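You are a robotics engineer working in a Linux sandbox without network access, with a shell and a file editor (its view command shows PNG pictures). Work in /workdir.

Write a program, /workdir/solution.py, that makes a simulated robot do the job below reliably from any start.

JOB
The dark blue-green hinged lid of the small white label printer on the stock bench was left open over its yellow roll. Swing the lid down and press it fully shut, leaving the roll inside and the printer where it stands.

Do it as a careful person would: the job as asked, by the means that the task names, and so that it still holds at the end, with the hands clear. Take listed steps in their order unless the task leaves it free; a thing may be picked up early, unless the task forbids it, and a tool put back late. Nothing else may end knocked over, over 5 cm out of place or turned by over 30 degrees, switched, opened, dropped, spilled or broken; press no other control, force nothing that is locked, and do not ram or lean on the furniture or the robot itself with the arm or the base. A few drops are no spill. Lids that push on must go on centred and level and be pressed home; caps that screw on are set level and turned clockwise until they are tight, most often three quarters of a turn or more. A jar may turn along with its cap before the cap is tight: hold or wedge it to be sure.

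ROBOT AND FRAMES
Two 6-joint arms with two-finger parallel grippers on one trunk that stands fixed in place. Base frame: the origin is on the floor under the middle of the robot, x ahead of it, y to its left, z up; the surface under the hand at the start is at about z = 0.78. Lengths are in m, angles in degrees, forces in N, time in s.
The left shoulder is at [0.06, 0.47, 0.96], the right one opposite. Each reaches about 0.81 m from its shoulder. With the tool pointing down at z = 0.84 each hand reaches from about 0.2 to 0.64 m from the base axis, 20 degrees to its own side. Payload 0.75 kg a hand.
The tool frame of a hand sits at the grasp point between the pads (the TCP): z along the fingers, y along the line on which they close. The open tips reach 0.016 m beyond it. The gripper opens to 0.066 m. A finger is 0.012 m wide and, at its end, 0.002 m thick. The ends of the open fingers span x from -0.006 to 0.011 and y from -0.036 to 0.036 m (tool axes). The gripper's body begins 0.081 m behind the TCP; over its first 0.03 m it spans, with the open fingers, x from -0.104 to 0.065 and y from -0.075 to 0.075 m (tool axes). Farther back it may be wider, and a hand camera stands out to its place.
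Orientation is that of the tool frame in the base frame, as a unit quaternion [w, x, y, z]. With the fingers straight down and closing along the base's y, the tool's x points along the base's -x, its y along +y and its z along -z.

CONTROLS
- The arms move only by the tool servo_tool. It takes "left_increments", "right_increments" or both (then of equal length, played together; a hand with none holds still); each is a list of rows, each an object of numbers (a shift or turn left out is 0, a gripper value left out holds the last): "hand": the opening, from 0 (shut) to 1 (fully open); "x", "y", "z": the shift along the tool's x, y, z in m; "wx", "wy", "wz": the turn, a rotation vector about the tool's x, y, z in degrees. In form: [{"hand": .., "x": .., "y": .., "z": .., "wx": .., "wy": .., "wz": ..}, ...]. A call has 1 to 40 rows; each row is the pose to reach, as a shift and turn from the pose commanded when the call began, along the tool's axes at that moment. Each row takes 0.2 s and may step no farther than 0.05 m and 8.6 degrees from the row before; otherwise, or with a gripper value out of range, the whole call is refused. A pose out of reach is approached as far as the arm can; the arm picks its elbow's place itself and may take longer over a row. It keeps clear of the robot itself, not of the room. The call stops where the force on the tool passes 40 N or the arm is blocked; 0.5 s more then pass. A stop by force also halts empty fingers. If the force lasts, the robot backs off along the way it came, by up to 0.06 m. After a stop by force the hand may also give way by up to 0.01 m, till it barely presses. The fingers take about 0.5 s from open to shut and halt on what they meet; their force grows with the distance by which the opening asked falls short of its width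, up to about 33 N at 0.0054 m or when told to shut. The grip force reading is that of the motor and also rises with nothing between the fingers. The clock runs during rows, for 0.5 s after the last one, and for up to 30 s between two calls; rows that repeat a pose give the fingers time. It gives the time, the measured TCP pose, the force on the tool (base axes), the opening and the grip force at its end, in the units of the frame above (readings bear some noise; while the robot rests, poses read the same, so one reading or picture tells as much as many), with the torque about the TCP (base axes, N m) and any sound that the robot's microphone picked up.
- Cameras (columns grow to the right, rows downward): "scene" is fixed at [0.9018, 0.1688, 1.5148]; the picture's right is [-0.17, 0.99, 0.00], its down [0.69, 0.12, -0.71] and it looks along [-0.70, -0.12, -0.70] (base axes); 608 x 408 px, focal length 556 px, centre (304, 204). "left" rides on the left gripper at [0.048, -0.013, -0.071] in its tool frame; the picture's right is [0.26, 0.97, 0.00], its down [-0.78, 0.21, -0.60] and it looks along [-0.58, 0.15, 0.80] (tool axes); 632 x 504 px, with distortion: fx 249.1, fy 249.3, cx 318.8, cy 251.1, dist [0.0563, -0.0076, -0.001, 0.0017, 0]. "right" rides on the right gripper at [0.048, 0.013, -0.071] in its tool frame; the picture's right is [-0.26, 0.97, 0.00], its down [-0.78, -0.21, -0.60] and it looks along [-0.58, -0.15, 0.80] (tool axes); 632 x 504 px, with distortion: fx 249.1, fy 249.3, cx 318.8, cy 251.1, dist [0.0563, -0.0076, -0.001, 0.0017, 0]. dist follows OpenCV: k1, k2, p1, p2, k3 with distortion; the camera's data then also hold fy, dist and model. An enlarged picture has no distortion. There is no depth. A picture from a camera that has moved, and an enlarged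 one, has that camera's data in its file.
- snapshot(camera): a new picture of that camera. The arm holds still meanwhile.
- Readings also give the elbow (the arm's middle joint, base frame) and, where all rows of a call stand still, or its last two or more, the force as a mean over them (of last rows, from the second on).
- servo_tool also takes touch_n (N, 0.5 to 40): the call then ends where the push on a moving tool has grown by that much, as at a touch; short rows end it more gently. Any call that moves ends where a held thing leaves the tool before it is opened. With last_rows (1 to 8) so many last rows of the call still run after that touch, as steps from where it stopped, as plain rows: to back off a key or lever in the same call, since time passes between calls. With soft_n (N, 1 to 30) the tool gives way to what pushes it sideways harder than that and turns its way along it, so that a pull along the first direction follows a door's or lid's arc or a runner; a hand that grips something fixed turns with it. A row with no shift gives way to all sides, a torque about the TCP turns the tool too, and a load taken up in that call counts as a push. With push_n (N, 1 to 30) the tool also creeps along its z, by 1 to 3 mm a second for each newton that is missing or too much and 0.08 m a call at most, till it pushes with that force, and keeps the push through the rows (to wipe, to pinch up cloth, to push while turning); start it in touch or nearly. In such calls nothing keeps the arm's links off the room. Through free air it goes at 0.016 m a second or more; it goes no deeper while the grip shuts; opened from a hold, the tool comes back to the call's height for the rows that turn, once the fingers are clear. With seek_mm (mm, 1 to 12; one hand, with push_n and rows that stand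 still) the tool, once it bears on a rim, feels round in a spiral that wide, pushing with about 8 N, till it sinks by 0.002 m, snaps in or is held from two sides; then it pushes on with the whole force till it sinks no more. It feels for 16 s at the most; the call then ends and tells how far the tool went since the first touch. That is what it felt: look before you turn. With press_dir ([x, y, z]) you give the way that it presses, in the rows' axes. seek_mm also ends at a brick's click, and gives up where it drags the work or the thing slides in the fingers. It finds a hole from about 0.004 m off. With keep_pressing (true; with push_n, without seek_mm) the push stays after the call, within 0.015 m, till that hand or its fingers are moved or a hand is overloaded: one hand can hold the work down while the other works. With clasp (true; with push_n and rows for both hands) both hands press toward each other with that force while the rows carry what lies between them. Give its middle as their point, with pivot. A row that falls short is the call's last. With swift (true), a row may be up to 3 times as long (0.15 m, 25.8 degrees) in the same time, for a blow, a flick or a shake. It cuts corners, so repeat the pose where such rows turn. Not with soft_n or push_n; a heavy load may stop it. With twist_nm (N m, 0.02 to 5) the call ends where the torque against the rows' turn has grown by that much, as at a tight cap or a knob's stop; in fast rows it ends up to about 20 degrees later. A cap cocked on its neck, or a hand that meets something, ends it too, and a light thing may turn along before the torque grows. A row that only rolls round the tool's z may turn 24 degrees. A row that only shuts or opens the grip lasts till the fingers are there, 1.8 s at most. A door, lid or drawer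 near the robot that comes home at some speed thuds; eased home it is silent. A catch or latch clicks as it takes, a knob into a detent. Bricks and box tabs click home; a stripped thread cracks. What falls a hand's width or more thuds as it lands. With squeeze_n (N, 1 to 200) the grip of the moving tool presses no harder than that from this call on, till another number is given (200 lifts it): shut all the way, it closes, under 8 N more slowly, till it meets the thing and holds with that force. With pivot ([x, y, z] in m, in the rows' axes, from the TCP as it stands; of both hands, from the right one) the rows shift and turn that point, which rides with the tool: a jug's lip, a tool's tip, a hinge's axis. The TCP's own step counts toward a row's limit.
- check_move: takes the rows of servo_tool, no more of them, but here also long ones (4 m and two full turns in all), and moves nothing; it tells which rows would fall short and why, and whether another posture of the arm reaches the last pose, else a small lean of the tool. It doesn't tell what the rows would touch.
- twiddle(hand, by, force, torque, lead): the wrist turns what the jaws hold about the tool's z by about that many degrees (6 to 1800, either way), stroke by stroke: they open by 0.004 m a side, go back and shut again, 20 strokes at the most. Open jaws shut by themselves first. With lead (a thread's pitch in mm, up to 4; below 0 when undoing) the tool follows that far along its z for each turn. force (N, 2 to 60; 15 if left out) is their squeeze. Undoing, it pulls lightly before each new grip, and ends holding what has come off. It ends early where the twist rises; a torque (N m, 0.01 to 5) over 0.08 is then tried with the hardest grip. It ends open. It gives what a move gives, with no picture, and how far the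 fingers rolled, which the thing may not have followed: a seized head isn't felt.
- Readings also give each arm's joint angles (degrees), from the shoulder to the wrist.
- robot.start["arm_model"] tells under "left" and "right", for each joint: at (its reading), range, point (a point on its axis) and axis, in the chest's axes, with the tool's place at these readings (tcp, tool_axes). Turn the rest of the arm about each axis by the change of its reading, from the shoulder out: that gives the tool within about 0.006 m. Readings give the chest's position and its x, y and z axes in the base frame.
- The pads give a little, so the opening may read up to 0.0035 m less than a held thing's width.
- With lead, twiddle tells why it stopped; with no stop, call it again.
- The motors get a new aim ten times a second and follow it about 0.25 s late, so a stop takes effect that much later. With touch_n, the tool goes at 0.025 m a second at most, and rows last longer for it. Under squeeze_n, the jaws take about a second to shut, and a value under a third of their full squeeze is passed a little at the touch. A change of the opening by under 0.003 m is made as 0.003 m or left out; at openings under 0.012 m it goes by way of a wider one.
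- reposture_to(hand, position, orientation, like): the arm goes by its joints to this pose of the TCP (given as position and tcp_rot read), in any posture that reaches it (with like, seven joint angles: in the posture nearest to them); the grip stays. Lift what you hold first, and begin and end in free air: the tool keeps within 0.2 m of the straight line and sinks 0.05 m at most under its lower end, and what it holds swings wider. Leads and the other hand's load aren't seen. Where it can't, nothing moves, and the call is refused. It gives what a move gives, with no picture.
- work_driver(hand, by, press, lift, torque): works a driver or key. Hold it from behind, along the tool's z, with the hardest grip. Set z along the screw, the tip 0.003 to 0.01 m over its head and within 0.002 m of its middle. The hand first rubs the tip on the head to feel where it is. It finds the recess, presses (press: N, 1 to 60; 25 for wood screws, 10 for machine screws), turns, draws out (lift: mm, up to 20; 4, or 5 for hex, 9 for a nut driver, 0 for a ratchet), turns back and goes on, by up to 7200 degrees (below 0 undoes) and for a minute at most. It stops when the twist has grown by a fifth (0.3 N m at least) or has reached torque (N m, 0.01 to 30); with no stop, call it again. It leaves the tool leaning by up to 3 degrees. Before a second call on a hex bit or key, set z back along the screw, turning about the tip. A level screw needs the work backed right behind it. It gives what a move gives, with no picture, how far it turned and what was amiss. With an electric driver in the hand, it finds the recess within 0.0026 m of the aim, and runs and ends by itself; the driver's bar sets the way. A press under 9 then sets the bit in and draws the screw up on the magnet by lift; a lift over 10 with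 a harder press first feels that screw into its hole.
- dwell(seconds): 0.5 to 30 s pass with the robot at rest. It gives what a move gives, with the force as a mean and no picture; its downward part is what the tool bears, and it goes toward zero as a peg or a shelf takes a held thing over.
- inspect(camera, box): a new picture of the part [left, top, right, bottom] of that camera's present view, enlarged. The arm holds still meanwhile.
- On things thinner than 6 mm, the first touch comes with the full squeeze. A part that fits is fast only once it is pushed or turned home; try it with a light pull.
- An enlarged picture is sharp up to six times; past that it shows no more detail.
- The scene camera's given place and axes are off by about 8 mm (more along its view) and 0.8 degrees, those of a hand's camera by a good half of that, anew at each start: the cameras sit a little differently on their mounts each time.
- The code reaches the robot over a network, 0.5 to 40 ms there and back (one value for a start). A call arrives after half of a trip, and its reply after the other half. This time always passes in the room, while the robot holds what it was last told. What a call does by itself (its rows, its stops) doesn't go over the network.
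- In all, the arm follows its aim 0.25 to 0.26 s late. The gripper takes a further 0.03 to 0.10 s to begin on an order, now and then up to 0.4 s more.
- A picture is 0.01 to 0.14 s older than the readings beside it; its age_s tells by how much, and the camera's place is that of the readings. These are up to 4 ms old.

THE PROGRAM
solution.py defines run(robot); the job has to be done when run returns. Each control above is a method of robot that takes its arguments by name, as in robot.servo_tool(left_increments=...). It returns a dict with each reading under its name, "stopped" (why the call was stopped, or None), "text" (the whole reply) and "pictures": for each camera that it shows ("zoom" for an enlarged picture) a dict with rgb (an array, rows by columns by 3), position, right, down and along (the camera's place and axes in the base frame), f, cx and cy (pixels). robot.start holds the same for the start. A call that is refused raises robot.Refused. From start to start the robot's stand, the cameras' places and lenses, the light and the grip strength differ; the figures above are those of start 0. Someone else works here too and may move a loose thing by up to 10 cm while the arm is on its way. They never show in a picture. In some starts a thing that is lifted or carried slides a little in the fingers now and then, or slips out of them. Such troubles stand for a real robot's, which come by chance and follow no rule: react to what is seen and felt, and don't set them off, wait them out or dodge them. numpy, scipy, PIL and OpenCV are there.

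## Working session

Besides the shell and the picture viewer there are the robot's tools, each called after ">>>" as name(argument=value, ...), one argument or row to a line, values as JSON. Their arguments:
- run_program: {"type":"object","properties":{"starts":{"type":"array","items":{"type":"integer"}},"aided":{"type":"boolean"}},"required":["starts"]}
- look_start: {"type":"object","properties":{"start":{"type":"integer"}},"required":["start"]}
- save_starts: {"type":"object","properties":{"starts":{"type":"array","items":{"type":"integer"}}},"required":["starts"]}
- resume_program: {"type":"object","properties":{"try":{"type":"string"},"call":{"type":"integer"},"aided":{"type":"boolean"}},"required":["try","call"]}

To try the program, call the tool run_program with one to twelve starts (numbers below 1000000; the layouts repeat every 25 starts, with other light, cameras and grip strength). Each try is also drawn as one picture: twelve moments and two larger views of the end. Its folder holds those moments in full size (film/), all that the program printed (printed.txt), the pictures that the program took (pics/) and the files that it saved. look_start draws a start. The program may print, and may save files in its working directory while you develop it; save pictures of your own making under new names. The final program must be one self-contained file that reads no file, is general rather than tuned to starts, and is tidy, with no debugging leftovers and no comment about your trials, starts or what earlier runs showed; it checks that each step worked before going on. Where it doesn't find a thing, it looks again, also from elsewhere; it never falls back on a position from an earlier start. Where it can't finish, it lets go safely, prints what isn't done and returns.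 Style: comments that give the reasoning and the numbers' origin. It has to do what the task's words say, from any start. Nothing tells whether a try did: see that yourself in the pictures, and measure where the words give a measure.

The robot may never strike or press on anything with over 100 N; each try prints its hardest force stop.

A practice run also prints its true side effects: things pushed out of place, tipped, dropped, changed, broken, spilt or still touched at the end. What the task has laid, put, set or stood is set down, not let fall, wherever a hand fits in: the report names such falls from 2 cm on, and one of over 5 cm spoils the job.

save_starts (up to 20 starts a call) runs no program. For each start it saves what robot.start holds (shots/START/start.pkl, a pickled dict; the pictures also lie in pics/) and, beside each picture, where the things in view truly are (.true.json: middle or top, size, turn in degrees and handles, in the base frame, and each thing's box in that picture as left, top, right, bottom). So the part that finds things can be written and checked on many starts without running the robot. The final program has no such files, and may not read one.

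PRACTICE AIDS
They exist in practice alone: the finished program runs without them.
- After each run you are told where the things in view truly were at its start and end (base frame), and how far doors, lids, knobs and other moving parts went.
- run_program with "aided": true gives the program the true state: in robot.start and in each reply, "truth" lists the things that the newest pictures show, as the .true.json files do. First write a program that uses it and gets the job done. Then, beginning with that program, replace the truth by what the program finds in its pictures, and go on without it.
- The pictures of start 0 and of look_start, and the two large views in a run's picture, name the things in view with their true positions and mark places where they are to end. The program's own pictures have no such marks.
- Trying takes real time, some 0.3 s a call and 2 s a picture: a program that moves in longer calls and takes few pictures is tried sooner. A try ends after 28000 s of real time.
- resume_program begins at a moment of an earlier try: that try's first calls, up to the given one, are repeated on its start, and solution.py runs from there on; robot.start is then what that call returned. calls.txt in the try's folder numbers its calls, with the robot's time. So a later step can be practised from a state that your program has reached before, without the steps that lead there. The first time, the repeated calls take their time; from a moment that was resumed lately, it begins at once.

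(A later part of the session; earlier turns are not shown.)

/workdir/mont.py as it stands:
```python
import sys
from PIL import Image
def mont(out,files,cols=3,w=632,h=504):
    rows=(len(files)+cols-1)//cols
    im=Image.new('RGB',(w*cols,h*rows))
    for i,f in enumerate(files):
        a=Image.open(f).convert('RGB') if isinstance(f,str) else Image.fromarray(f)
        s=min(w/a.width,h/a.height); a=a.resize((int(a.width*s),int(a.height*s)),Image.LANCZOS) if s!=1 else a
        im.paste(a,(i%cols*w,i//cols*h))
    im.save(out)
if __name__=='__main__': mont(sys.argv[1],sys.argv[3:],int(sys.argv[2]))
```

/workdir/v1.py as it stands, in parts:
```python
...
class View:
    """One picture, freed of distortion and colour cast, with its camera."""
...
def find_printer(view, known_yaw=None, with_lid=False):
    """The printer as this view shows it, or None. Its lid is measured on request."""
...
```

>>> run_program(
  starts=[107,108,109,110,111,112,113,114,115,116,117,118],
)

```text
start 107: the program ran to its end; ended at 34 s after 31 calls; force stops 0; side effects: none; picture: runs/007_start107/film.png
truly, at the start (base frame, m): printer lid middle [0.522, 0.05, 0.906], turned to 100.1 degrees (shut 0.0, open 105.0); surface spray trigger middle [0.498, 0.26, 1.005], turned to -0.0 degrees (shut 0.0, open 20.0); printer power switch middle [0.339, 0.072, 0.856], slid to 0.014 (shut 0.0, open 0.014); print key middle [0.339, 0.02, 0.851], slid to -0.0 (shut 0.0, open 0.004); label printer middle [0.388, 0.05, 0.815], turned -90.0 degrees; label roll middle [0.433, 0.05, 0.826], turned 0.0 degrees; surface spray middle [0.535, 0.26, 0.915], turned 0.0 degrees; label printer cord middle [0.506, 0.137, 0.796]; sponge middle [0.53, -0.115, 0.796];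 label printer plug middle [0.59, 0.18, 0.801], turned -91.0 degrees; kitchen scale tare button middle [0.499, -0.315, 0.799], slid to -0.0 (shut 0.0, open 0.002); top drawer middle [0.461, 0.055, 0.671], slid to 0.0 (shut 0.0, open 0.475); kitchen scale middle [0.585, -0.26, 0.789], turned -90.0 degrees
truly, at the end (base frame, m): printer lid middle [0.434, 0.05, 0.872], turned to -0.0 degrees (shut 0.0, open 105.0); surface spray trigger middle [0.498, 0.26, 1.005], turned to -0.0 degrees (shut 0.0, open 20.0); printer power switch middle [0.339, 0.072, 0.856], slid to 0.014 (shut 0.0, open 0.014); print key middle [0.339, 0.02, 0.852], slid to -0.0 (shut 0.0, open 0.004); label printer middle [0.388, 0.05, 0.815], turned -90.0 degrees; surface spray middle [0.535, 0.26, 0.915], turned 0.0 degrees; label printer cord middle [0.506, 0.137, 0.796]; kitchen scale tare button middle [0.499, -0.315, 0.799], slid to -0.0 (shut 0.0, open 0.002); sponge middle [0.53, -0.115, 0.796]; label printer plug middle [0.59, 0.18, 0.801], turned -91.0 degrees; kitchen scale middle [0.585, -0.26, 0.789], turned -90.0 degrees; soft roll pack middle [0.515, -0.425, 0.794], turned -82.0 degrees
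truly, parts that move: printer lid turns from 0 (shut) to 105 (open) degrees: 100.1 at the start, -0 to 100.1 on the way, -0 at the end; surface spray trigger turns from 0 (shut) to 20 (open) degrees: -0 at the start, -0 to -0 on the way, -0 at the end; printer power switch slides from 0 (shut) to 14 (open) mm: 14 at the start, 14 to 14 on the way, 14 at the end; print key slides from 0 (shut) to 4 (open) mm: -0 at the start, -0 to -0 on the way, -0 at the end; kitchen scale tare button slides from 0 (shut) to 2 (open) mm: -0 at the start, -0 to -0 on the way, -0 at the end; top drawer slides from 0 (shut) to 475 (open) mm: 0 at the start, 0 to 0 on the way, 0 at the end
The lid stands at 100.3 degrees.
The lid stands at 7.9 degrees.
The lid stands at 0.7 degrees.
The lid is shut and its catch clicked.

start 108: the program ran to its end; ended at 34 s after 30 calls; force stops 0; side effects: none; picture: runs/007_start108/film.png
truly, at the start (base frame, m): printer lid middle [0.572, 0.05, 0.906], turned to 100.1 degrees (shut 0.0, open 105.0); print key middle [0.389, 0.02, 0.851], slid to -0.0 (shut 0.0, open 0.004); printer power switch middle [0.389, 0.072, 0.856], slid to 0.014 (shut 0.0, open 0.014); surface spray trigger middle [0.548, 0.26, 1.005], turned to -0.0 degrees (shut 0.0, open 20.0); label printer middle [0.438, 0.05, 0.815], turned -90.0 degrees; label roll middle [0.483, 0.05, 0.826], turned 0.0 degrees; surface spray middle [0.585, 0.26, 0.915], turned 0.0 degrees; sponge middle [0.58, -0.115, 0.796]; label printer cord middle [0.556, 0.137, 0.796]
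truly, at the end (base frame, m): printer lid middle [0.484, 0.05, 0.872], turned to -0.0 degrees (shut 0.0, open 105.0); surface spray trigger middle [0.548, 0.26, 1.005], turned to -0.0 degrees (shut 0.0, open 20.0); printer power switch middle [0.389, 0.072, 0.856], slid to 0.014 (shut 0.0, open 0.014); print key middle [0.389, 0.02, 0.852], slid to -0.0 (shut 0.0, open 0.004); label printer middle [0.438, 0.05, 0.815], turned -90.0 degrees; surface spray middle [0.585, 0.26, 0.915], turned 0.0 degrees; label printer cord middle [0.556, 0.137, 0.796]; kitchen scale tare button middle [0.549, -0.315, 0.799], slid to -0.0 (shut 0.0, open 0.002)
truly, parts that move: printer lid turns from 0 (shut) to 105 (open) degrees: 100.1 at the start, -0 to 100.1 on the way, -0 at the end; print key slides from 0 (shut) to 4 (open) mm: -0 at the start, -0 to -0 on the way, -0 at the end; printer power switch slides from 0 (shut) to 14 (open) mm: 14 at the start, 14 to 14 on the way, 14 at the end; surface spray trigger turns from 0 (shut) to 20 (open) degrees: -0 at the start, -0 to -0 on the way, -0 at the end; kitchen scale tare button slides from 0 (shut) to 2 (open) mm: -0 at the start, -0 to -0 on the way, -0 at the end; top drawer slides from 0 (shut) to 475 (open) mm: 0 at the start, 0 to 0 on the way, 0 at the end; second drawer slides from 0 (shut) to 475 (open) mm: 0 at the start, 0 to 0 on the way, 0 at the end
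The lid stands at 100.5 degrees.
The lid stands at 7.2 degrees.
The lid stands at 0.5 degrees.
The lid is shut and its catch clicked.

start 109: the program ran to its end; ended at 34 s after 30 calls; force stops 0; side effects: none; picture: runs/007_start109/film.png
truly, at the start (base frame, m): printer lid middle [0.572, 0.1, 0.906], turned to 100.1 degrees (shut 0.0, open 105.0); surface spray trigger middle [0.548, 0.31, 1.005], turned to -0.0 degrees (shut 0.0, open 20.0); printer power switch middle [0.389, 0.122, 0.856], slid to 0.014 (shut 0.0, open 0.014); print key middle [0.389, 0.07, 0.851], slid to -0.0 (shut 0.0, open 0.004); label printer middle [0.438, 0.1, 0.815], turned -90.0 degrees; label roll middle [0.483, 0.1, 0.826], turned 0.0 degrees; surface spray middle [0.585, 0.31, 0.915], turned 0.0 degrees; label printer cord middle [0.556, 0.187, 0.796]; label printer plug middle [0.64, 0.23, 0.801], turned -91.0 degrees; sponge middle [0.58, -0.065, 0.796]; kitchen scale tare button middle [0.549, -0.265, 0.799], slid to -0.0 (shut 0.0, open 0.002); top drawer middle [0.511, 0.105, 0.671], slid to 0.0 (shut 0.0, open 0.475)
truly, at the end (base frame, m): printer lid middle [0.484, 0.1, 0.872], turned to -0.0 degrees (shut 0.0, open 105.0); printer power switch middle [0.389, 0.122, 0.856], slid to 0.014 (shut 0.0, open 0.014); surface spray trigger middle [0.548, 0.31, 1.005], turned to -0.0 degrees (shut 0.0, open 20.0); print key middle [0.389, 0.07, 0.852], slid to -0.0 (shut 0.0, open 0.004); label printer middle [0.438, 0.1, 0.815], turned -90.0 degrees; surface spray middle [0.585, 0.31, 0.915], turned 0.0 degrees; kitchen scale tare button middle [0.549, -0.265, 0.799], slid to -0.0 (shut 0.0, open 0.002); label printer cord middle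 [0.556, 0.187, 0.796]
truly, parts that move: printer lid turns from 0 (shut) to 105 (open) degrees: 100.1 at the start, -0 to 100.1 on the way, -0 at the end; surface spray trigger turns from 0 (shut) to 20 (open) degrees: -0 at the start, -0 to -0 on the way, -0 at the end; printer power switch slides from 0 (shut) to 14 (open) mm: 14 at the start, 14 to 14 on the way, 14 at the end; print key slides from 0 (shut) to 4 (open) mm: -0 at the start, -0 to -0 on the way, -0 at the end; kitchen scale tare button slides from 0 (shut) to 2 (open) mm: -0 at the start, -0 to -0 on the way, -0 at the end; top drawer slides from 0 (shut) to 475 (open) mm: 0 at the start, 0 to 0 on the way, 0 at the end; second drawer slides from 0 (shut) to 475 (open) mm: 0 at the start, 0 to 0 on the way, 0 at the end
The lid stands at 100.6 degrees.
The lid stands at 6.6 degrees.
The lid stands at -0.6 degrees.
The lid is shut and its catch clicked.

start 110: the program ran to its end; ended at 35 s after 31 calls; force stops 0; side effects: none; picture: runs/007_start110/film.png
truly, at the start (base frame, m): printer lid middle [0.522, 0.05, 0.906], turned to 100.1 degrees (shut 0.0, open 105.0); surface spray trigger middle [0.498, 0.26, 1.005], turned to -0.0 degrees (shut 0.0, open 20.0); print key middle [0.339, 0.02, 0.851], slid to -0.0 (shut 0.0, open 0.004); printer power switch middle [0.339, 0.072, 0.856], slid to 0.014 (shut 0.0, open 0.014); label printer middle [0.388, 0.05, 0.815], turned -90.0 degrees; label roll middle [0.433, 0.05, 0.826], turned 0.0 degrees; surface spray middle [0.535, 0.26, 0.915], turned 0.0 degrees; sponge middle [0.53, -0.115, 0.796]; label printer cord middle [0.506, 0.137, 0.796]; label printer plug middle [0.59, 0.18, 0.801], turned -91.0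 degrees
truly, at the end (base frame, m): printer lid middle [0.434, 0.05, 0.872], turned to -0.0 degrees (shut 0.0, open 105.0); surface spray trigger middle [0.498, 0.26, 1.005], turned to -0.0 degrees (shut 0.0, open 20.0); printer power switch middle [0.339, 0.072, 0.856], slid to 0.014 (shut 0.0, open 0.014); print key middle [0.339, 0.02, 0.852], slid to -0.0 (shut 0.0, open 0.004); surface spray middle [0.535, 0.26, 0.915], turned 0.0 degrees; label printer middle [0.388, 0.05, 0.815], turned -90.0 degrees; kitchen scale tare button middle [0.499, -0.315, 0.799], slid to -0.0 (shut 0.0, open 0.002); label printer cord middle [0.506, 0.137, 0.796]; sponge middle [0.53, -0.115, 0.796]; label printer plug middle [0.59, 0.18, 0.801], turned -91.0 degrees; soft roll pack middle [0.515, -0.425, 0.794], turned -82.0 degrees; kitchen scale middle [0.585, -0.26, 0.789], turned -90.0 degrees
truly, parts that move: printer lid turns from 0 (shut) to 105 (open) degrees: 100.1 at the start, -0 to 100.1 on the way, -0 at the end; surface spray trigger turns from 0 (shut) to 20 (open) degrees: -0 at the start, -0 to -0 on the way, -0 at the end; print key slides from 0 (shut) to 4 (open) mm: -0 at the start, -0 to -0 on the way, -0 at the end; printer power switch slides from 0 (shut) to 14 (open) mm: 14 at the start, 14 to 14 on the way, 14 at the end; kitchen scale tare button slides from 0 (shut) to 2 (open) mm: -0 at the start, -0 to -0 on the way, -0 at the end
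The lid stands at 99.8 degrees.
The lid stands at 8.9 degrees.
The lid stands at 0.2 degrees.
The lid is shut and its catch clicked.

start 111: the program ran to its end; ended at 38 s after 37 calls; force stops 0; side effects: none; picture: runs/007_start111/film.png
truly, at the start (base frame, m): printer lid middle [0.572, 0.05, 0.906], turned to 100.1 degrees (shut 0.0, open 105.0); print key middle [0.389, 0.02, 0.851], slid to -0.0 (shut 0.0, open 0.004); printer power switch middle [0.389, 0.072, 0.856], slid to 0.014 (shut 0.0, open 0.014); surface spray trigger middle [0.548, 0.26, 1.005], turned to -0.0 degrees (shut 0.0, open 20.0); label printer middle [0.438, 0.05, 0.815], turned -90.0 degrees; label roll middle [0.483, 0.05, 0.826], turned 0.0 degrees; surface spray middle [0.585, 0.26, 0.915], turned 0.0 degrees; sponge middle [0.58, -0.115, 0.796]; label printer cord middle [0.556, 0.137, 0.796]
truly, at the end (base frame, m): printer lid middle [0.484, 0.05, 0.872], turned to -0.0 degrees (shut 0.0, open 105.0); surface spray trigger middle [0.548, 0.26, 1.005], turned to -0.0 degrees (shut 0.0, open 20.0); printer power switch middle [0.389, 0.072, 0.856], slid to 0.014 (shut 0.0, open 0.014); print key middle [0.389, 0.02, 0.851], slid to -0.0 (shut 0.0, open 0.004); label printer middle [0.438, 0.05, 0.815], turned -90.0 degrees; surface spray middle [0.585, 0.26, 0.915], turned 0.0 degrees; label printer cord middle [0.556, 0.137, 0.796]; kitchen scale tare button middle [0.549, -0.315, 0.799], slid to -0.0 (shut 0.0, open 0.002); sponge middle [0.58, -0.115, 0.796]
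truly, parts that move: printer lid turns from 0 (shut) to 105 (open) degrees: 100.1 at the start, -0 to 100.1 on the way, -0 at the end; print key slides from 0 (shut) to 4 (open) mm: -0 at the start, -0 to -0 on the way, -0 at the end; printer power switch slides from 0 (shut) to 14 (open) mm: 14 at the start, 14 to 14 on the way, 14 at the end; surface spray trigger turns from 0 (shut) to 20 (open) degrees: -0 at the start, -0 to -0 on the way, -0 at the end; kitchen scale tare button slides from 0 (shut) to 2 (open) mm: -0 at the start, -0 to -0 on the way, -0 at the end; top drawer slides from 0 (shut) to 475 (open) mm: 0 at the start, 0 to 0 on the way, 0 at the end; second drawer slides from 0 (shut) to 475 (open) mm: 0 at the start, 0 to 0 on the way, 0 at the end
The lid stands at 100.3 degrees.
The lid stands at 11.2 degrees.
The lid stands at 0.6 degrees.
The lid is shut and its catch clicked.

start 112: the program ran to its end; ended at 33 s after 30 calls; force stops 0; side effects: none; picture: runs/007_start112/film.png
truly, at the start (base frame, m): printer lid middle [0.572, 0.1, 0.906], turned to 100.1 degrees (shut 0.0, open 105.0); surface spray trigger middle [0.548, 0.31, 1.005], turned to -0.0 degrees (shut 0.0, open 20.0); print key middle [0.389, 0.07, 0.851], slid to -0.0 (shut 0.0, open 0.004); printer power switch middle [0.389, 0.122, 0.856], slid to 0.014 (shut 0.0, open 0.014); surface spray middle [0.585, 0.31, 0.915], turned 0.0 degrees; label printer middle [0.438, 0.1, 0.815], turned -90.0 degrees; label roll middle [0.483, 0.1, 0.826], turned 0.0 degrees; label printer cord middle [0.556, 0.187, 0.796]; sponge middle [0.58, -0.065, 0.796]; kitchen scale tare button middle [0.549, -0.265, 0.799], slid to -0.0 (shut 0.0, open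 0.002); label printer plug middle [0.64, 0.23, 0.801], turned -91.0 degrees
truly, at the end (base frame, m): printer lid middle [0.484, 0.1, 0.872], turned to -0.0 degrees (shut 0.0, open 105.0); printer power switch middle [0.389, 0.122, 0.856], slid to 0.014 (shut 0.0, open 0.014); surface spray trigger middle [0.548, 0.31, 1.005], turned to -0.0 degrees (shut 0.0, open 20.0); print key middle [0.389, 0.07, 0.852], slid to -0.0 (shut 0.0, open 0.004); label printer middle [0.438, 0.1, 0.815], turned -90.0 degrees; surface spray middle [0.585, 0.31, 0.915], turned 0.0 degrees; kitchen scale tare button middle [0.549, -0.265, 0.799], slid to -0.0 (shut 0.0, open 0.002); label printer cord middle [0.556, 0.187, 0.796]
truly, parts that move: printer lid turns from 0 (shut) to 105 (open) degrees: 100.1 at the start, -0 to 100.1 on the way, -0 at the end; surface spray trigger turns from 0 (shut) to 20 (open) degrees: -0 at the start, -0 to -0 on the way, -0 at the end; print key slides from 0 (shut) to 4 (open) mm: -0 at the start, -0 to -0 on the way, -0 at the end; printer power switch slides from 0 (shut) to 14 (open) mm: 14 at the start, 14 to 14 on the way, 14 at the end; kitchen scale tare button slides from 0 (shut) to 2 (open) mm: -0 at the start, -0 to -0 on the way, -0 at the end; top drawer slides from 0 (shut) to 475 (open) mm: 0 at the start, 0 to 0 on the way, 0 at the end; second drawer slides from 0 (shut) to 475 (open) mm: 0 at the start, 0 to 0 on the way, 0 at the end
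The lid stands at 99.8 degrees.
The lid stands at 8.0 degrees.
The lid stands at 0.1 degrees.
The lid is shut and its catch clicked.

start 113: the program ran to its end; ended at 36 s after 31 calls; force stops 0; side effects: none; picture: runs/007_start113/film.png
truly, at the start (base frame, m): printer lid middle [0.522, 0.05, 0.906], turned to 100.1 degrees (shut 0.0, open 105.0); printer power switch middle [0.339, 0.072, 0.856], slid to 0.014 (shut 0.0, open 0.014); print key middle [0.339, 0.02, 0.851], slid to -0.0 (shut 0.0, open 0.004); surface spray trigger middle [0.498, 0.26, 1.005], turned to -0.0 degrees (shut 0.0, open 20.0); label printer middle [0.388, 0.05, 0.815], turned -90.0 degrees; label roll middle [0.433, 0.05, 0.826], turned 0.0 degrees; surface spray middle [0.535, 0.26, 0.915], turned 0.0 degrees; label printer cord middle [0.506, 0.137, 0.796]; sponge middle [0.53, -0.115, 0.796]; kitchen scale tare button middle [0.499, -0.315, 0.799], slid to -0.0 (shut 0.0, open 0.002); label printer plug middle [0.59, 0.18, 0.801], turned -91.0 degrees; kitchen scale middle [0.585, -0.26, 0.789], turned -90.0 degrees
truly, at the end (base frame, m): printer lid middle [0.434, 0.05, 0.872], turned to -0.0 degrees (shut 0.0, open 105.0); surface spray trigger middle [0.498, 0.26, 1.005], turned to -0.0 degrees (shut 0.0, open 20.0); printer power switch middle [0.339, 0.072, 0.856], slid to 0.014 (shut 0.0, open 0.014); print key middle [0.339, 0.02, 0.852], slid to -0.0 (shut 0.0, open 0.004); surface spray middle [0.535, 0.26, 0.915], turned 0.0 degrees; label printer middle [0.388, 0.05, 0.815], turned -90.0 degrees; kitchen scale tare button middle [0.499, -0.315, 0.799], slid to -0.0 (shut 0.0, open 0.002); label printer cord middle [0.506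, 0.137, 0.796]; sponge middle [0.53, -0.115, 0.796]; label printer plug middle [0.59, 0.18, 0.801], turned -91.0 degrees; kitchen scale middle [0.585, -0.26, 0.789], turned -90.0 degrees; soft roll pack middle [0.515, -0.425, 0.794], turned -82.0 degrees
truly, parts that move: printer lid turns from 0 (shut) to 105 (open) degrees: 100.1 at the start, -0 to 100.1 on the way, -0 at the end; printer power switch slides from 0 (shut) to 14 (open) mm: 14 at the start, 14 to 14 on the way, 14 at the end; print key slides from 0 (shut) to 4 (open) mm: -0 at the start, -0 to -0 on the way, -0 at the end; surface spray trigger turns from 0 (shut) to 20 (open) degrees: -0 at the start, -0 to -0 on the way, -0 at the end; kitchen scale tare button slides from 0 (shut) to 2 (open) mm: -0 at the start, -0 to -0 on the way, -0 at the end; top drawer slides from 0 (shut) to 475 (open) mm: 0 at the start, 0 to 0 on the way, 0 at the end
The lid stands at 100.5 degrees.
The lid stands at 8.1 degrees.
The lid stands at -0.0 degrees.
The lid is shut and its catch clicked.

start 114: the program ran to its end; ended at 34 s after 29 calls; force stops 0; side effects: none; picture: runs/007_start114/film.png
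truly, at the start (base frame, m): printer lid middle [0.572, 0.05, 0.906], turned to 100.1 degrees (shut 0.0, open 105.0); surface spray trigger middle [0.548, 0.26, 1.005], turned to -0.0 degrees (shut 0.0, open 20.0); print key middle [0.389, 0.02, 0.851], slid to -0.0 (shut 0.0, open 0.004); printer power switch middle [0.389, 0.072, 0.856], slid to 0.014 (shut 0.0, open 0.014); label printer middle [0.438, 0.05, 0.815], turned -90.0 degrees; label roll middle [0.483, 0.05, 0.826], turned 0.0 degrees; surface spray middle [0.585, 0.26, 0.915], turned 0.0 degrees; label printer cord middle [0.556, 0.137, 0.796]; sponge middle [0.58, -0.115, 0.796]; label printer plug middle [0.64, 0.18, 0.801], turned -91.0 degrees
truly, at the end (base frame, m): printer lid middle [0.484, 0.05, 0.872], turned to -0.0 degrees (shut 0.0, open 105.0); surface spray trigger middle [0.548, 0.26, 1.005], turned to -0.0 degrees (shut 0.0, open 20.0); printer power switch middle [0.389, 0.072, 0.856], slid to 0.014 (shut 0.0, open 0.014); print key middle [0.389, 0.02, 0.852], slid to -0.0 (shut 0.0, open 0.004); label printer middle [0.438, 0.05, 0.815], turned -90.0 degrees; surface spray middle [0.585, 0.26, 0.915], turned 0.0 degrees; label printer cord middle [0.556, 0.137, 0.796]; kitchen scale tare button middle [0.549, -0.315, 0.799], slid to -0.0 (shut 0.0, open 0.002); sponge middle [0.58, -0.115, 0.796]
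truly, parts that move: printer lid turns from 0 (shut) to 105 (open) degrees: 100.1 at the start, -0 to 100.1 on the way, -0 at the end; surface spray trigger turns from 0 (shut) to 20 (open) degrees: -0 at the start, -0 to -0 on the way, -0 at the end; print key slides from 0 (shut) to 4 (open) mm: -0 at the start, -0 to -0 on the way, -0 at the end; printer power switch slides from 0 (shut) to 14 (open) mm: 14 at the start, 14 to 14 on the way, 14 at the end; top drawer slides from 0 (shut) to 475 (open) mm: 0 at the start, 0 to 0 on the way, 0 at the end; kitchen scale tare button slides from 0 (shut) to 2 (open) mm: -0 at the start, -0 to -0 on the way, -0 at the end; second drawer slides from 0 (shut) to 475 (open) mm: 0 at the start, 0 to 0 on the way, 0 at the end
The lid stands at 101.2 degrees.
The lid stands at 2.5 degrees.
The lid stands at 0.1 degrees.
The lid is shut and its catch clicked.

start 115: the program ran to its end; ended at 34 s after 31 calls; force stops 0; side effects: none; picture: runs/007_start115/film.png
truly, at the start (base frame, m): printer lid middle [0.572, 0.05, 0.906], turned to 100.1 degrees (shut 0.0, open 105.0); printer power switch middle [0.389, 0.072, 0.856], slid to 0.014 (shut 0.0, open 0.014); surface spray trigger middle [0.548, 0.26, 1.005], turned to -0.0 degrees (shut 0.0, open 20.0); print key middle [0.389, 0.02, 0.851], slid to -0.0 (shut 0.0, open 0.004); label printer middle [0.438, 0.05, 0.815], turned -90.0 degrees; label roll middle [0.483, 0.05, 0.826], turned 0.0 degrees; surface spray middle [0.585, 0.26, 0.915], turned 0.0 degrees; label printer cord middle [0.556, 0.137, 0.796]; sponge middle [0.58, -0.115, 0.796]; label printer plug middle [0.64, 0.18, 0.801], turned -91.0 degrees
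truly, at the end (base frame, m): printer lid middle [0.484, 0.05, 0.872], turned to -0.0 degrees (shut 0.0, open 105.0); surface spray trigger middle [0.548, 0.26, 1.005], turned to -0.0 degrees (shut 0.0, open 20.0); printer power switch middle [0.389, 0.072, 0.856], slid to 0.014 (shut 0.0, open 0.014); print key middle [0.389, 0.02, 0.851], slid to -0.0 (shut 0.0, open 0.004); label printer middle [0.438, 0.05, 0.815], turned -90.0 degrees; surface spray middle [0.585, 0.26, 0.915], turned 0.0 degrees; kitchen scale tare button middle [0.549, -0.315, 0.799], slid to -0.0 (shut 0.0, open 0.002); label printer cord middle [0.556, 0.137, 0.796]; sponge middle [0.58, -0.115, 0.796]
truly, parts that move: printer lid turns from 0 (shut) to 105 (open) degrees: 100.1 at the start, -0 to 100.1 on the way, -0 at the end; printer power switch slides from 0 (shut) to 14 (open) mm: 14 at the start, 14 to 14 on the way, 14 at the end; surface spray trigger turns from 0 (shut) to 20 (open) degrees: -0 at the start, -0 to -0 on the way, -0 at the end; print key slides from 0 (shut) to 4 (open) mm: -0 at the start, -0 to -0 on the way, -0 at the end; kitchen scale tare button slides from 0 (shut) to 2 (open) mm: -0 at the start, -0 to -0 on the way, -0 at the end; top drawer slides from 0 (shut) to 475 (open) mm: 0 at the start, 0 to 0 on the way, 0 at the end; second drawer slides from 0 (shut) to 475 (open) mm: 0 at the start, 0 to 0 on the way, 0 at the end
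The lid stands at 100.9 degrees.
The lid stands at 7.6 degrees.
The lid stands at -0.2 degrees.
The lid is shut and its catch clicked.

start 116: the program ran to its end; ended at 34 s after 30 calls; force stops 0; side effects: none; picture: runs/007_start116/film.png
truly, at the start (base frame, m): printer lid middle [0.572, 0.05, 0.906], turned to 100.1 degrees (shut 0.0, open 105.0); printer power switch middle [0.389, 0.072, 0.856], slid to 0.014 (shut 0.0, open 0.014); print key middle [0.389, 0.02, 0.851], slid to -0.0 (shut 0.0, open 0.004); label printer middle [0.438, 0.05, 0.815], turned -90.0 degrees; surface spray trigger middle [0.548, 0.26, 1.005], turned to -0.0 degrees (shut 0.0, open 20.0); label roll middle [0.483, 0.05, 0.826], turned 0.0 degrees; label printer cord middle [0.556, 0.137, 0.796]; surface spray middle [0.585, 0.26, 0.915], turned 0.0 degrees; sponge middle [0.58, -0.115, 0.796]
truly, at the end (base frame, m): printer lid middle [0.484, 0.05, 0.872], turned to -0.0 degrees (shut 0.0, open 105.0); surface spray trigger middle [0.548, 0.26, 1.005], turned to -0.0 degrees (shut 0.0, open 20.0); printer power switch middle [0.389, 0.072, 0.856], slid to 0.014 (shut 0.0, open 0.014); print key middle [0.389, 0.02, 0.852], slid to -0.0 (shut 0.0, open 0.004); label printer middle [0.438, 0.05, 0.815], turned -90.0 degrees; surface spray middle [0.585, 0.26, 0.915], turned 0.0 degrees; kitchen scale tare button middle [0.549, -0.315, 0.799], slid to -0.0 (shut 0.0, open 0.002); label printer cord middle [0.556, 0.137, 0.796]; sponge middle [0.58, -0.115, 0.796]
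truly, parts that move: printer lid turns from 0 (shut) to 105 (open) degrees: 100.1 at the start, -0 to 100.1 on the way, -0 at the end; printer power switch slides from 0 (shut) to 14 (open) mm: 14 at the start, 14 to 14 on the way, 14 at the end; print key slides from 0 (shut) to 4 (open) mm: -0 at the start, -0 to -0 on the way, -0 at the end; surface spray trigger turns from 0 (shut) to 20 (open) degrees: -0 at the start, -0 to -0 on the way, -0 at the end; kitchen scale tare button slides from 0 (shut) to 2 (open) mm: -0 at the start, -0 to -0 on the way, -0 at the end; top drawer slides from 0 (shut) to 475 (open) mm: 0 at the start, 0 to 0 on the way, 0 at the end; second drawer slides from 0 (shut) to 475 (open) mm: 0 at the start, 0 to 0 on the way, 0 at the end
The lid stands at 100.4 degrees.
The lid stands at 10.4 degrees.
The lid stands at 0.4 degrees.
The lid is shut and its catch clicked.

start 117: the program ran to its end; ended at 31 s after 27 calls; force stops 0; side effects: none; picture: runs/007_start117/film.png
truly, at the start (base frame, m): printer lid middle [0.572, 0.05, 0.906], turned to 100.1 degrees (shut 0.0, open 105.0); surface spray trigger middle [0.548, 0.26, 1.005], turned to -0.0 degrees (shut 0.0, open 20.0); printer power switch middle [0.389, 0.072, 0.856], slid to 0.014 (shut 0.0, open 0.014); print key middle [0.389, 0.02, 0.851], slid to -0.0 (shut 0.0, open 0.004); label printer middle [0.438, 0.05, 0.815], turned -90.0 degrees; label roll middle [0.483, 0.05, 0.826], turned 0.0 degrees; surface spray middle [0.585, 0.26, 0.915], turned 0.0 degrees; label printer cord middle [0.556, 0.137, 0.796]; sponge middle [0.58, -0.115, 0.796]; label printer plug middle [0.64, 0.18, 0.801], turned -91.0 degrees; kitchen scale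 tare button middle [0.549, -0.315, 0.799], slid to -0.0 (shut 0.0, open 0.002)
truly, at the end (base frame, m): printer lid middle [0.484, 0.05, 0.872], turned to -0.0 degrees (shut 0.0, open 105.0); surface spray trigger middle [0.548, 0.26, 1.005], turned to -0.0 degrees (shut 0.0, open 20.0); printer power switch middle [0.389, 0.072, 0.856], slid to 0.014 (shut 0.0, open 0.014); print key middle [0.389, 0.02, 0.852], slid to -0.0 (shut 0.0, open 0.004); label printer middle [0.438, 0.05, 0.815], turned -90.0 degrees; surface spray middle [0.585, 0.26, 0.915], turned 0.0 degrees; label printer cord middle [0.556, 0.137, 0.796]; kitchen scale tare button middle [0.549, -0.315, 0.799], slid to -0.0 (shut 0.0, open 0.002); sponge middle [0.58, -0.115, 0.796]
truly, parts that move: printer lid turns from 0 (shut) to 105 (open) degrees: 100.1 at the start, 0 to 100.1 on the way, -0 at the end; surface spray trigger turns from 0 (shut) to 20 (open) degrees: -0 at the start, -0 to -0 on the way, -0 at the end; printer power switch slides from 0 (shut) to 14 (open) mm: 14 at the start, 14 to 14 on the way, 14 at the end; print key slides from 0 (shut) to 4 (open) mm: -0 at the start, -0 to -0 on the way, -0 at the end; kitchen scale tare button slides from 0 (shut) to 2 (open) mm: -0 at the start, -0 to -0 on the way, -0 at the end; top drawer slides from 0 (shut) to 475 (open) mm: 0 at the start, 0 to 0 on the way, 0 at the end; second drawer slides from 0 (shut) to 475 (open) mm: 0 at the start, 0 to 0 on the way, 0 at the end
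The lid stands at 100.8 degrees.
The lid stands at 5.2 degrees.
The lid stands at 0.3 degrees.
The lid is shut and its catch clicked.

start 118: the program ran to its end; ended at 34 s after 29 calls; force stops 0; side effects: none; picture: runs/007_start118/film.png
truly, at the start (base frame, m): printer lid middle [0.572, 0.05, 0.906], turned to 100.1 degrees (shut 0.0, open 105.0); printer power switch middle [0.389, 0.072, 0.856], slid to 0.014 (shut 0.0, open 0.014); print key middle [0.389, 0.02, 0.851], slid to -0.0 (shut 0.0, open 0.004); surface spray trigger middle [0.548, 0.26, 1.005], turned to -0.0 degrees (shut 0.0, open 20.0); label printer middle [0.438, 0.05, 0.815], turned -90.0 degrees; label roll middle [0.483, 0.05, 0.826], turned 0.0 degrees; surface spray middle [0.585, 0.26, 0.915], turned 0.0 degrees; label printer cord middle [0.556, 0.137, 0.796]; sponge middle [0.58, -0.115, 0.796]; label printer plug middle [0.64, 0.18, 0.801], turned -91.0 degrees; kitchen scale tare button middle [0.549, -0.315, 0.799], slid to -0.0 (shut 0.0, open 0.002)
truly, at the end (base frame, m): printer lid middle [0.484, 0.05, 0.872], turned to -0.0 degrees (shut 0.0, open 105.0); surface spray trigger middle [0.548, 0.26, 1.005], turned to -0.0 degrees (shut 0.0, open 20.0); printer power switch middle [0.389, 0.072, 0.856], slid to 0.014 (shut 0.0, open 0.014); print key middle [0.389, 0.02, 0.852], slid to -0.0 (shut 0.0, open 0.004); label printer middle [0.438, 0.05, 0.815], turned -90.0 degrees; surface spray middle [0.585, 0.26, 0.915], turned 0.0 degrees; kitchen scale tare button middle [0.549, -0.315, 0.799], slid to -0.0 (shut 0.0, open 0.002); label printer cord middle [0.556, 0.137, 0.796]; sponge middle [0.58, -0.115, 0.796]
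truly, parts that move: printer lid turns from 0 (shut) to 105 (open) degrees: 100.1 at the start, -0 to 100.1 on the way, -0 at the end; printer power switch slides from 0 (shut) to 14 (open) mm: 14 at the start, 14 to 14 on the way, 14 at the end; print key slides from 0 (shut) to 4 (open) mm: -0 at the start, -0 to -0 on the way, -0 at the end; surface spray trigger turns from 0 (shut) to 20 (open) degrees: -0 at the start, -0 to -0 on the way, -0 at the end; kitchen scale tare button slides from 0 (shut) to 2 (open) mm: -0 at the start, -0 to -0 on the way, -0 at the end; top drawer slides from 0 (shut) to 475 (open) mm: 0 at the start, 0 to 0 on the way, 0 at the end; second drawer slides from 0 (shut) to 475 (open) mm: 0 at the start, 0 to 0 on the way, 0 at the end
The lid stands at 100.4 degrees.
The lid stands at 7.4 degrees.
The lid stands at 0.5 degrees.
The lid is shut and its catch clicked.
```

View /workdir/runs/007_start111/film.png

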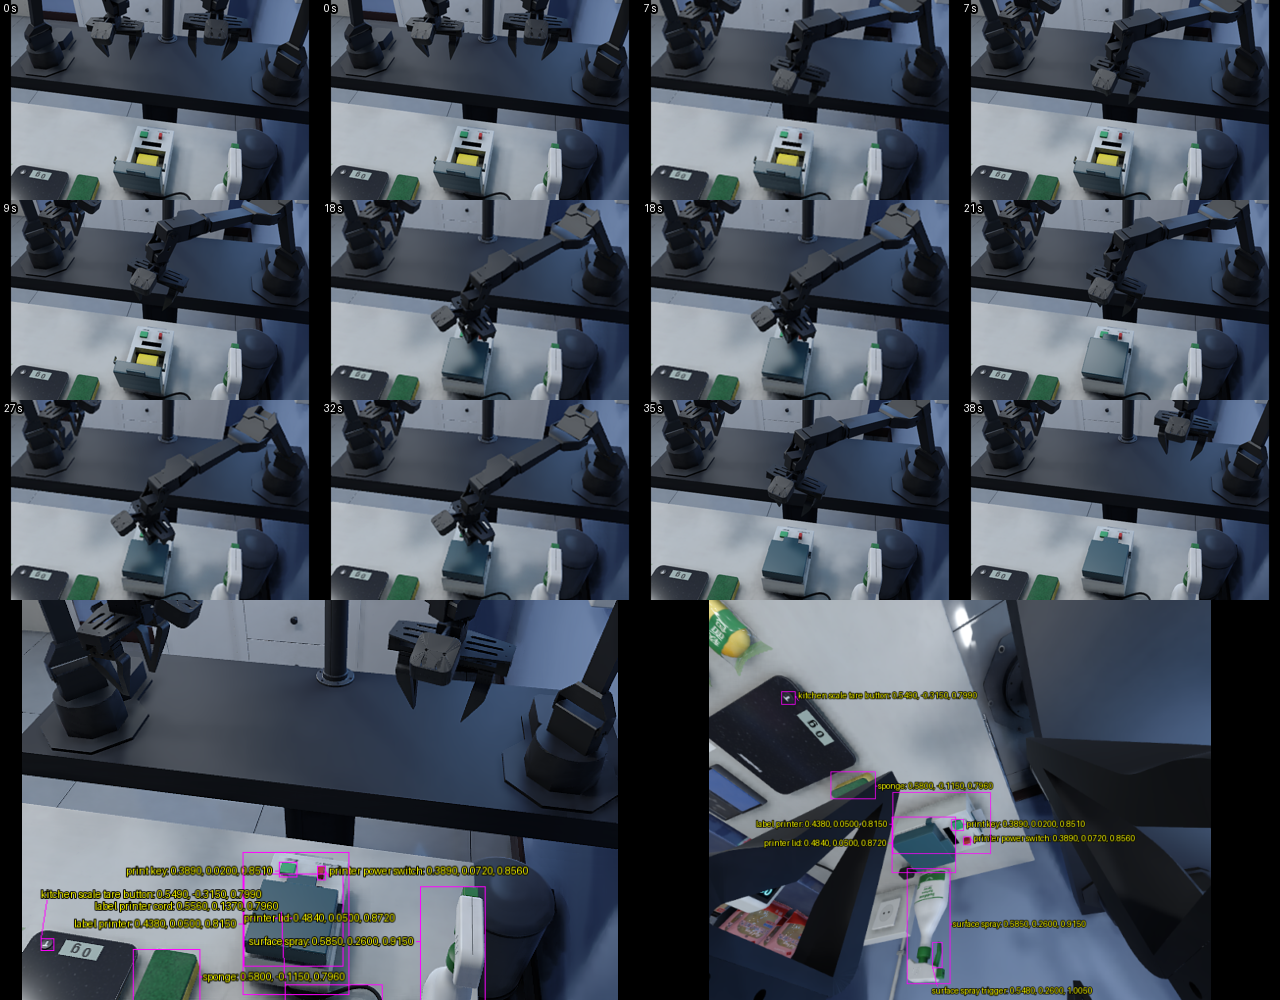

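```bash
cd /workdir && ls runs/007_start111 && cut -c1-420 runs/007_start111/calls.txt
```

```text
calls.txt
film
film.png
pics
printed.txt
solution.py
1 0.1 s snapshot
2 2.9 s servo_tool
3 4.7 s servo_tool
4 6.8 s servo_tool
5 6.8 s snapshot
6 7.0 s snapshot
7 7.1 s snapshot
8 8.2 s servo_tool
9 8.3 s snapshot
10 8.5 s snapshot
11 8.6 s snapshot
12 11.8 s servo_tool
13 11.9 s snapshot
14 13.1 s servo_tool
15 18.2 s servo_tool
16 19.4 s servo_tool
17 21.1 s servo_tool
18 21.1 s snapshot
19 21.3 s snapshot
20 21.4 s snapshot
21 23.3 s servo_tool
22 24.4 s servo_tool
23 24.5 s snapshot
24 26.5 s servo_tool
25 27.3 s servo_tool
26 28.0 s servo_tool
27 28.7 s servo_tool
28 29.5 s servo_tool
29 30.2 s servo_tool
30 30.9 s servo_tool
31 31.7 s servo_tool
32 33.2 s servo_tool
33 35.0 s servo_tool
34 35.0 s snapshot
35 35.1 s snapshot
36 35.2 s snapshot
37 37.9 s servo_tool
```

```bash
cd /workdir && ls runs/007_start111/pics && cat t3.py && cat t2.py | head -60 && python3 -c "
import json
print(json.load(open('runs/007_start111/pics/'+sorted(__import__('os').listdir('runs/007_start111/pics'))[0])))"
```

```text
000_left.json
000_left.png
000_right.json
000_right.png
000_scene.json
000_scene.png
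001_scene.json
001_scene.png
006_right.json
006_right.png
007_scene.json
007_scene.png
008_left.json
008_left.png
010_right.json
010_right.png
011_scene.json
011_scene.png
012_left.json
012_left.png
014_right.json
014_right.png
020_right.json
020_right.png
021_scene.json
021_scene.png
022_left.json
022_left.png
025_right.json
025_right.png
038_right.json
038_right.png
039_scene.json
039_scene.png
040_left.json
040_left.png
import sys,glob,json,numpy as np,solution as V
from PIL import Image
from mont import mont
np.set_printoptions(precision=1,suppress=True,linewidth=200,floatmode='fixed')
F=[]
for d in sorted(glob.glob(sys.argv[1])):
    out=[];p0=None
    fs=sorted(glob.glob(d+'/pics/*_right.png'))[1:]
    for f in fs:
        c=json.load(open(f[:-3]+'json')); c['rgb']=np.array(Image.open(f).convert('RGB'))
        p=V.find_printer(V.View(c,np.array([.27,-.22,1.106])))
        if p is not None and p0 is None: p0=p
        out.append(f[-13:-10]+':'+('None' if p is None else '%.1fmm/%.2f'%(1e3*np.linalg.norm(p.hinge-p0.hinge),p.deck_seen)))
    print(d,' '.join(out)); F+=[fs[1],fs[3]]
mont('pics/a.png',F[:8],4,474,378)
import sys,solution; sys.modules['vision']=solution
from data import *
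np.set_printoptions(precision=1,suppress=True,linewidth=200,floatmode='fixed')
R={}
for d,t,c,v,pv,lid,pic in runs():
    if c!='left' or t not in('look','end'): continue
    p=V.find_printer(v,with_lid=True)
    R.setdefault(t,[]).append(np.nan if p is None else p.lid-lid)
for t in R: print(t,np.array(R[t]))
E={}
for d,t,c,v,pv,lid,pic in shots():
    p=V.find_printer(v); E.setdefault(c,[]).append([np.nan]*5 if p is None else [*(p.hinge-pv)*1e3,p.yaw,p.deck_seen*10])
for c in E:
    e=np.array(E[c]); print(c,np.isfinite(e[:,0]).sum(),'mean',np.nanmean(e,0),'sd',np.nanstd(e,0),'min',np.nanmin(e,0),'max',np.nanmax(e,0))
print(np.array(E['scene'])[:,3])
{'position': [0.254, 0.1748, 1.1818], 'right': [-0.2547, 0.9669, 0.011], 'down': [0.7817, 0.1993, 0.5909], 'along': [0.5692, 0.1591, -0.8066], 'f': 249.1, 'cx': 318.8, 'cy': 251.1, 'fy': 249.3, 'dist': [0.0563, -0.0076, -0.001, 0.0017, 0], 'model': 'radial', 'age_s': 0.095}
```

```bash
cd /workdir && cat > t4.py <<'EOF'
import sys,glob,json,numpy as np,solution as V
from PIL import Image
np.set_printoptions(precision=3,suppress=True,linewidth=200,floatmode='fixed')
def load(f):
    c=json.load(open(f[:-3]+'json')); c['rgb']=np.array(Image.open(f).convert('RGB')); return c
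def tcp_of(c,side):
    # camera offset in tool frame, from the camera's own axes
    s=1 if side=='left' else -1
    Rc=np.array([[0.26*s,0.97,0],[-0.78,0.21*s,-0.60],[-0.58,0.15*s,0.80]]).T
    Rb=np.array([c['right'],c['down'],c['along']]).T
    Rt=Rb@np.linalg.inv(Rc)
    return np.array(c['position'])-Rt@np.array([0.048,-0.013*s,-0.071])
for d in sorted(glob.glob(sys.argv[1])):
    print(d); yaw=None
    for f in sorted(glob.glob(d+'/pics/*.png')):
        n=f.split('/')[-1][:-4]; cam=n[4:]
        if n[:3]=='000' or cam=='right': continue
        c=load(f)
        if cam=='scene':
            p=V.find_printer(V.View(c)); yaw=p and p.yaw
        else: p=V.find_printer(V.View(c,tcp_of(c,cam)),yaw,with_lid=True)
        print('  ',n,None if p is None else '%s yaw %.1f lid %.1f deck %.2f lid_seen %.2f'%(p.hinge,p.yaw,p.lid,p.deck_seen,p.lid_seen))
EOF
python3 t4.py 'runs/007_start111'; python3 t4.py 'runs/00[67]_*' | grep -E 'runs|left|None'; python3 -c "
from mont import mont
mont('pics/a.png',['runs/007_start111/pics/'+n+'.png' for n in ('008_left','012_left','022_left','040_left')],2,632,504)"
```

```text
runs/007_start111
   001_scene [0.511 0.057 0.839] yaw -0.2 lid 0.0 deck 0.97 lid_seen 0.00
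   007_scene [0.513 0.057 0.840] yaw -0.3 lid -0.0 deck 1.00 lid_seen 0.00
   008_left [0.549 0.048 0.850] yaw -0.3 lid 99.9 deck 1.00 lid_seen 0.84
   011_scene [0.512 0.057 0.840] yaw -0.2 lid -0.0 deck 0.97 lid_seen 0.00
   012_left [0.548 0.050 0.852] yaw -0.2 lid 100.3 deck 1.00 lid_seen 0.95
   021_scene None
   022_left [0.550 0.047 0.852] yaw -1.2 lid 11.2 deck 1.00 lid_seen 0.63
   039_scene None
   040_left [0.550 0.046 0.852] yaw -1.3 lid 0.6 deck 1.00 lid_seen 0.63
runs/006_start101
   008_left [0.497 0.041 0.848] yaw -1.4 lid 100.2 deck 1.00 lid_seen 0.95
   017_scene None
   018_left [0.497 0.035 0.850] yaw -4.6 lid 8.2 deck 1.00 lid_seen 0.74
   033_scene None
   034_left [0.498 0.034 0.849] yaw -4.5 lid -0.1 deck 1.00 lid_seen 0.78
runs/006_start102
   007_left [0.534 0.048 0.850] yaw 0.2 lid 100.1 deck 1.00 lid_seen 0.95
   018_scene None
   019_left [0.535 0.043 0.850] yaw -1.5 lid 2.4 deck 0.96 lid_seen 0.76
   028_scene None
   029_left [0.536 0.042 0.850] yaw -1.4 lid 0.4 deck 1.00 lid_seen 0.69
runs/006_start103
   008_left [0.550 0.100 0.853] yaw 0.8 lid 99.2 deck 1.00 lid_seen 0.95
   018_left [0.550 0.098 0.853] yaw 0.6 lid 11.5 deck 1.00 lid_seen 0.69
   032_left [0.551 0.100 0.853] yaw 0.9 lid 0.1 deck 1.00 lid_seen 0.70
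runs/006_start104
   007_left [0.496 0.047 0.841] yaw 0.9 lid 100.3 deck 1.00 lid_seen 0.95
   019_left [0.497 0.045 0.841] yaw 0.7 lid 2.6 deck 1.00 lid_seen 0.75
   029_left [0.498 0.046 0.841] yaw 0.6 lid 0.6 deck 1.00 lid_seen 0.75
runs/006_start105
   008_left [0.552 0.042 0.846] yaw 0.2 lid 99.7 deck 1.00 lid_seen 1.00
   020_scene None
   021_left [0.553 0.036 0.848] yaw -2.0 lid 3.9 deck 0.99 lid_seen 0.62
   033_scene None
   034_left [0.554 0.036 0.849] yaw -2.1 lid 0.7 deck 1.00 lid_seen 0.67
runs/006_start106
   008_left [0.543 0.096 0.855] yaw -0.2 lid 100.1 deck 1.00 lid_seen 0.89
   018_left [0.544 0.095 0.855] yaw -0.3 lid 12.9 deck 1.00 lid_seen 0.78
   032_left [0.545 0.096 0.856] yaw -0.4 lid 0.4 deck 1.00 lid_seen 0.78
runs/007_start107
   008_left [0.492 0.056 0.859] yaw 0.5 lid 100.4 deck 0.95 lid_seen 0.89
   019_scene None
   020_left [0.492 0.057 0.861] yaw 1.0 lid 7.9 deck 1.00 lid_seen 0.74
   034_scene None
   035_left [0.494 0.057 0.860] yaw 1.0 lid 0.6 deck 1.00 lid_seen 0.78
runs/007_start108
   008_left [0.542 0.049 0.850] yaw -0.3 lid 100.5 deck 1.00 lid_seen 0.89
   017_scene None
   018_left [0.543 0.043 0.851] yaw -2.1 lid 7.2 deck 1.00 lid_seen 0.77
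   032_scene None
   033_left [0.544 0.044 0.851] yaw -2.1 lid 0.5 deck 1.00 lid_seen 0.81
runs/007_start109
   007_scene None
   008_left [0.548 0.091 0.840] yaw -3.6 lid 100.7 deck 1.00 lid_seen 0.89
   017_scene None
   018_left [0.548 0.090 0.840] yaw -3.9 lid 6.6 deck 1.00 lid_seen 0.72
   030_scene None
   031_left [0.547 0.091 0.839] yaw -4.0 lid -0.6 deck 1.00 lid_seen 0.65
runs/007_start110
   008_left [0.492 0.044 0.850] yaw 0.4 lid 99.9 deck 1.00 lid_seen 0.89
   017_scene None
   018_left [0.493 0.043 0.851] yaw 1.1 lid 8.8 deck 1.00 lid_seen 0.76
   033_scene None
   034_left [0.493 0.044 0.851] yaw 1.0 lid 0.2 deck 1.00 lid_seen 0.89
runs/007_start111
   008_left [0.549 0.048 0.850] yaw -0.3 lid 99.9 deck 1.00 lid_seen 0.84
   012_left [0.548 0.050 0.852] yaw -0.2 lid 100.3 deck 1.00 lid_seen 0.95
   021_scene None
   022_left [0.550 0.047 0.852] yaw -1.2 lid 11.2 deck 1.00 lid_seen 0.63
   039_scene None
   040_left [0.550 0.046 0.852] yaw -1.3 lid 0.6 deck 1.00 lid_seen 0.63
runs/007_start112
   008_left [0.540 0.102 0.854] yaw 0.5 lid 99.8 deck 1.00 lid_seen 1.00
   017_scene None
   018_left [0.542 0.104 0.855] yaw 1.7 lid 8.0 deck 1.00 lid_seen 0.74
   032_scene None
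   033_left [0.542 0.104 0.855] yaw 1.6 lid 0.1 deck 1.00 lid_seen 0.78
runs/007_start113
   007_scene None
   008_left [0.486 0.044 0.847] yaw 2.2 lid 100.6 deck 1.00 lid_seen 0.95
   017_scene None
   018_left [0.487 0.041 0.848] yaw 2.3 lid 8.1 deck 1.00 lid_seen 0.76
   032_scene None
   033_left [0.488 0.041 0.849] yaw 2.2 lid 0.2 deck 1.00 lid_seen 0.81
runs/007_start114
   008_left [0.547 0.055 0.840] yaw 1.4 lid 101.3 deck 1.00 lid_seen 0.97
   017_scene None
   018_left [0.551 0.051 0.842] yaw 0.7 lid 2.5 deck 0.96 lid_seen 0.69
   029_scene None
   030_left [0.552 0.050 0.843] yaw 0.8 lid 0.1 deck 0.98 lid_seen 0.54
runs/007_start115
   008_left [0.540 0.043 0.852] yaw 0.5 lid 100.8 deck 1.00 lid_seen 0.84
   018_left [0.540 0.042 0.853] yaw 0.4 lid 7.6 deck 1.00 lid_seen 0.59
   034_left [0.542 0.043 0.852] yaw 0.3 lid -0.3 deck 1.00 lid_seen 0.65
runs/007_start116
   007_scene None
   008_left [0.543 0.053 0.855] yaw 3.0 lid 100.2 deck 0.98 lid_seen 0.97
   017_scene None
   018_left [0.544 0.052 0.856] yaw 2.7 lid 10.3 deck 1.00 lid_seen 0.61
   032_scene None
   033_left [0.545 0.051 0.856] yaw 2.9 lid 0.4 deck 1.00 lid_seen 0.68
runs/007_start117
   008_left [0.538 0.049 0.850] yaw 0.5 lid 100.8 deck 0.95 lid_seen 0.97
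   017_scene None
   018_left [0.540 0.046 0.852] yaw 0.6 lid 5.2 deck 0.98 lid_seen 0.72
   028_scene None
   029_left [0.540 0.047 0.851] yaw 0.5 lid 0.3 deck 0.98 lid_seen 0.70
runs/007_start118
   008_left [0.540 0.056 0.848] yaw 1.0 lid 100.5 deck 1.00 lid_seen 0.89
   017_scene None
   018_left [0.541 0.053 0.850] yaw -0.0 lid 7.4 deck 1.00 lid_seen 0.69
   029_scene None
   030_left [0.542 0.054 0.849] yaw 0.0 lid 0.5 deck 1.00 lid_seen 0.78
```

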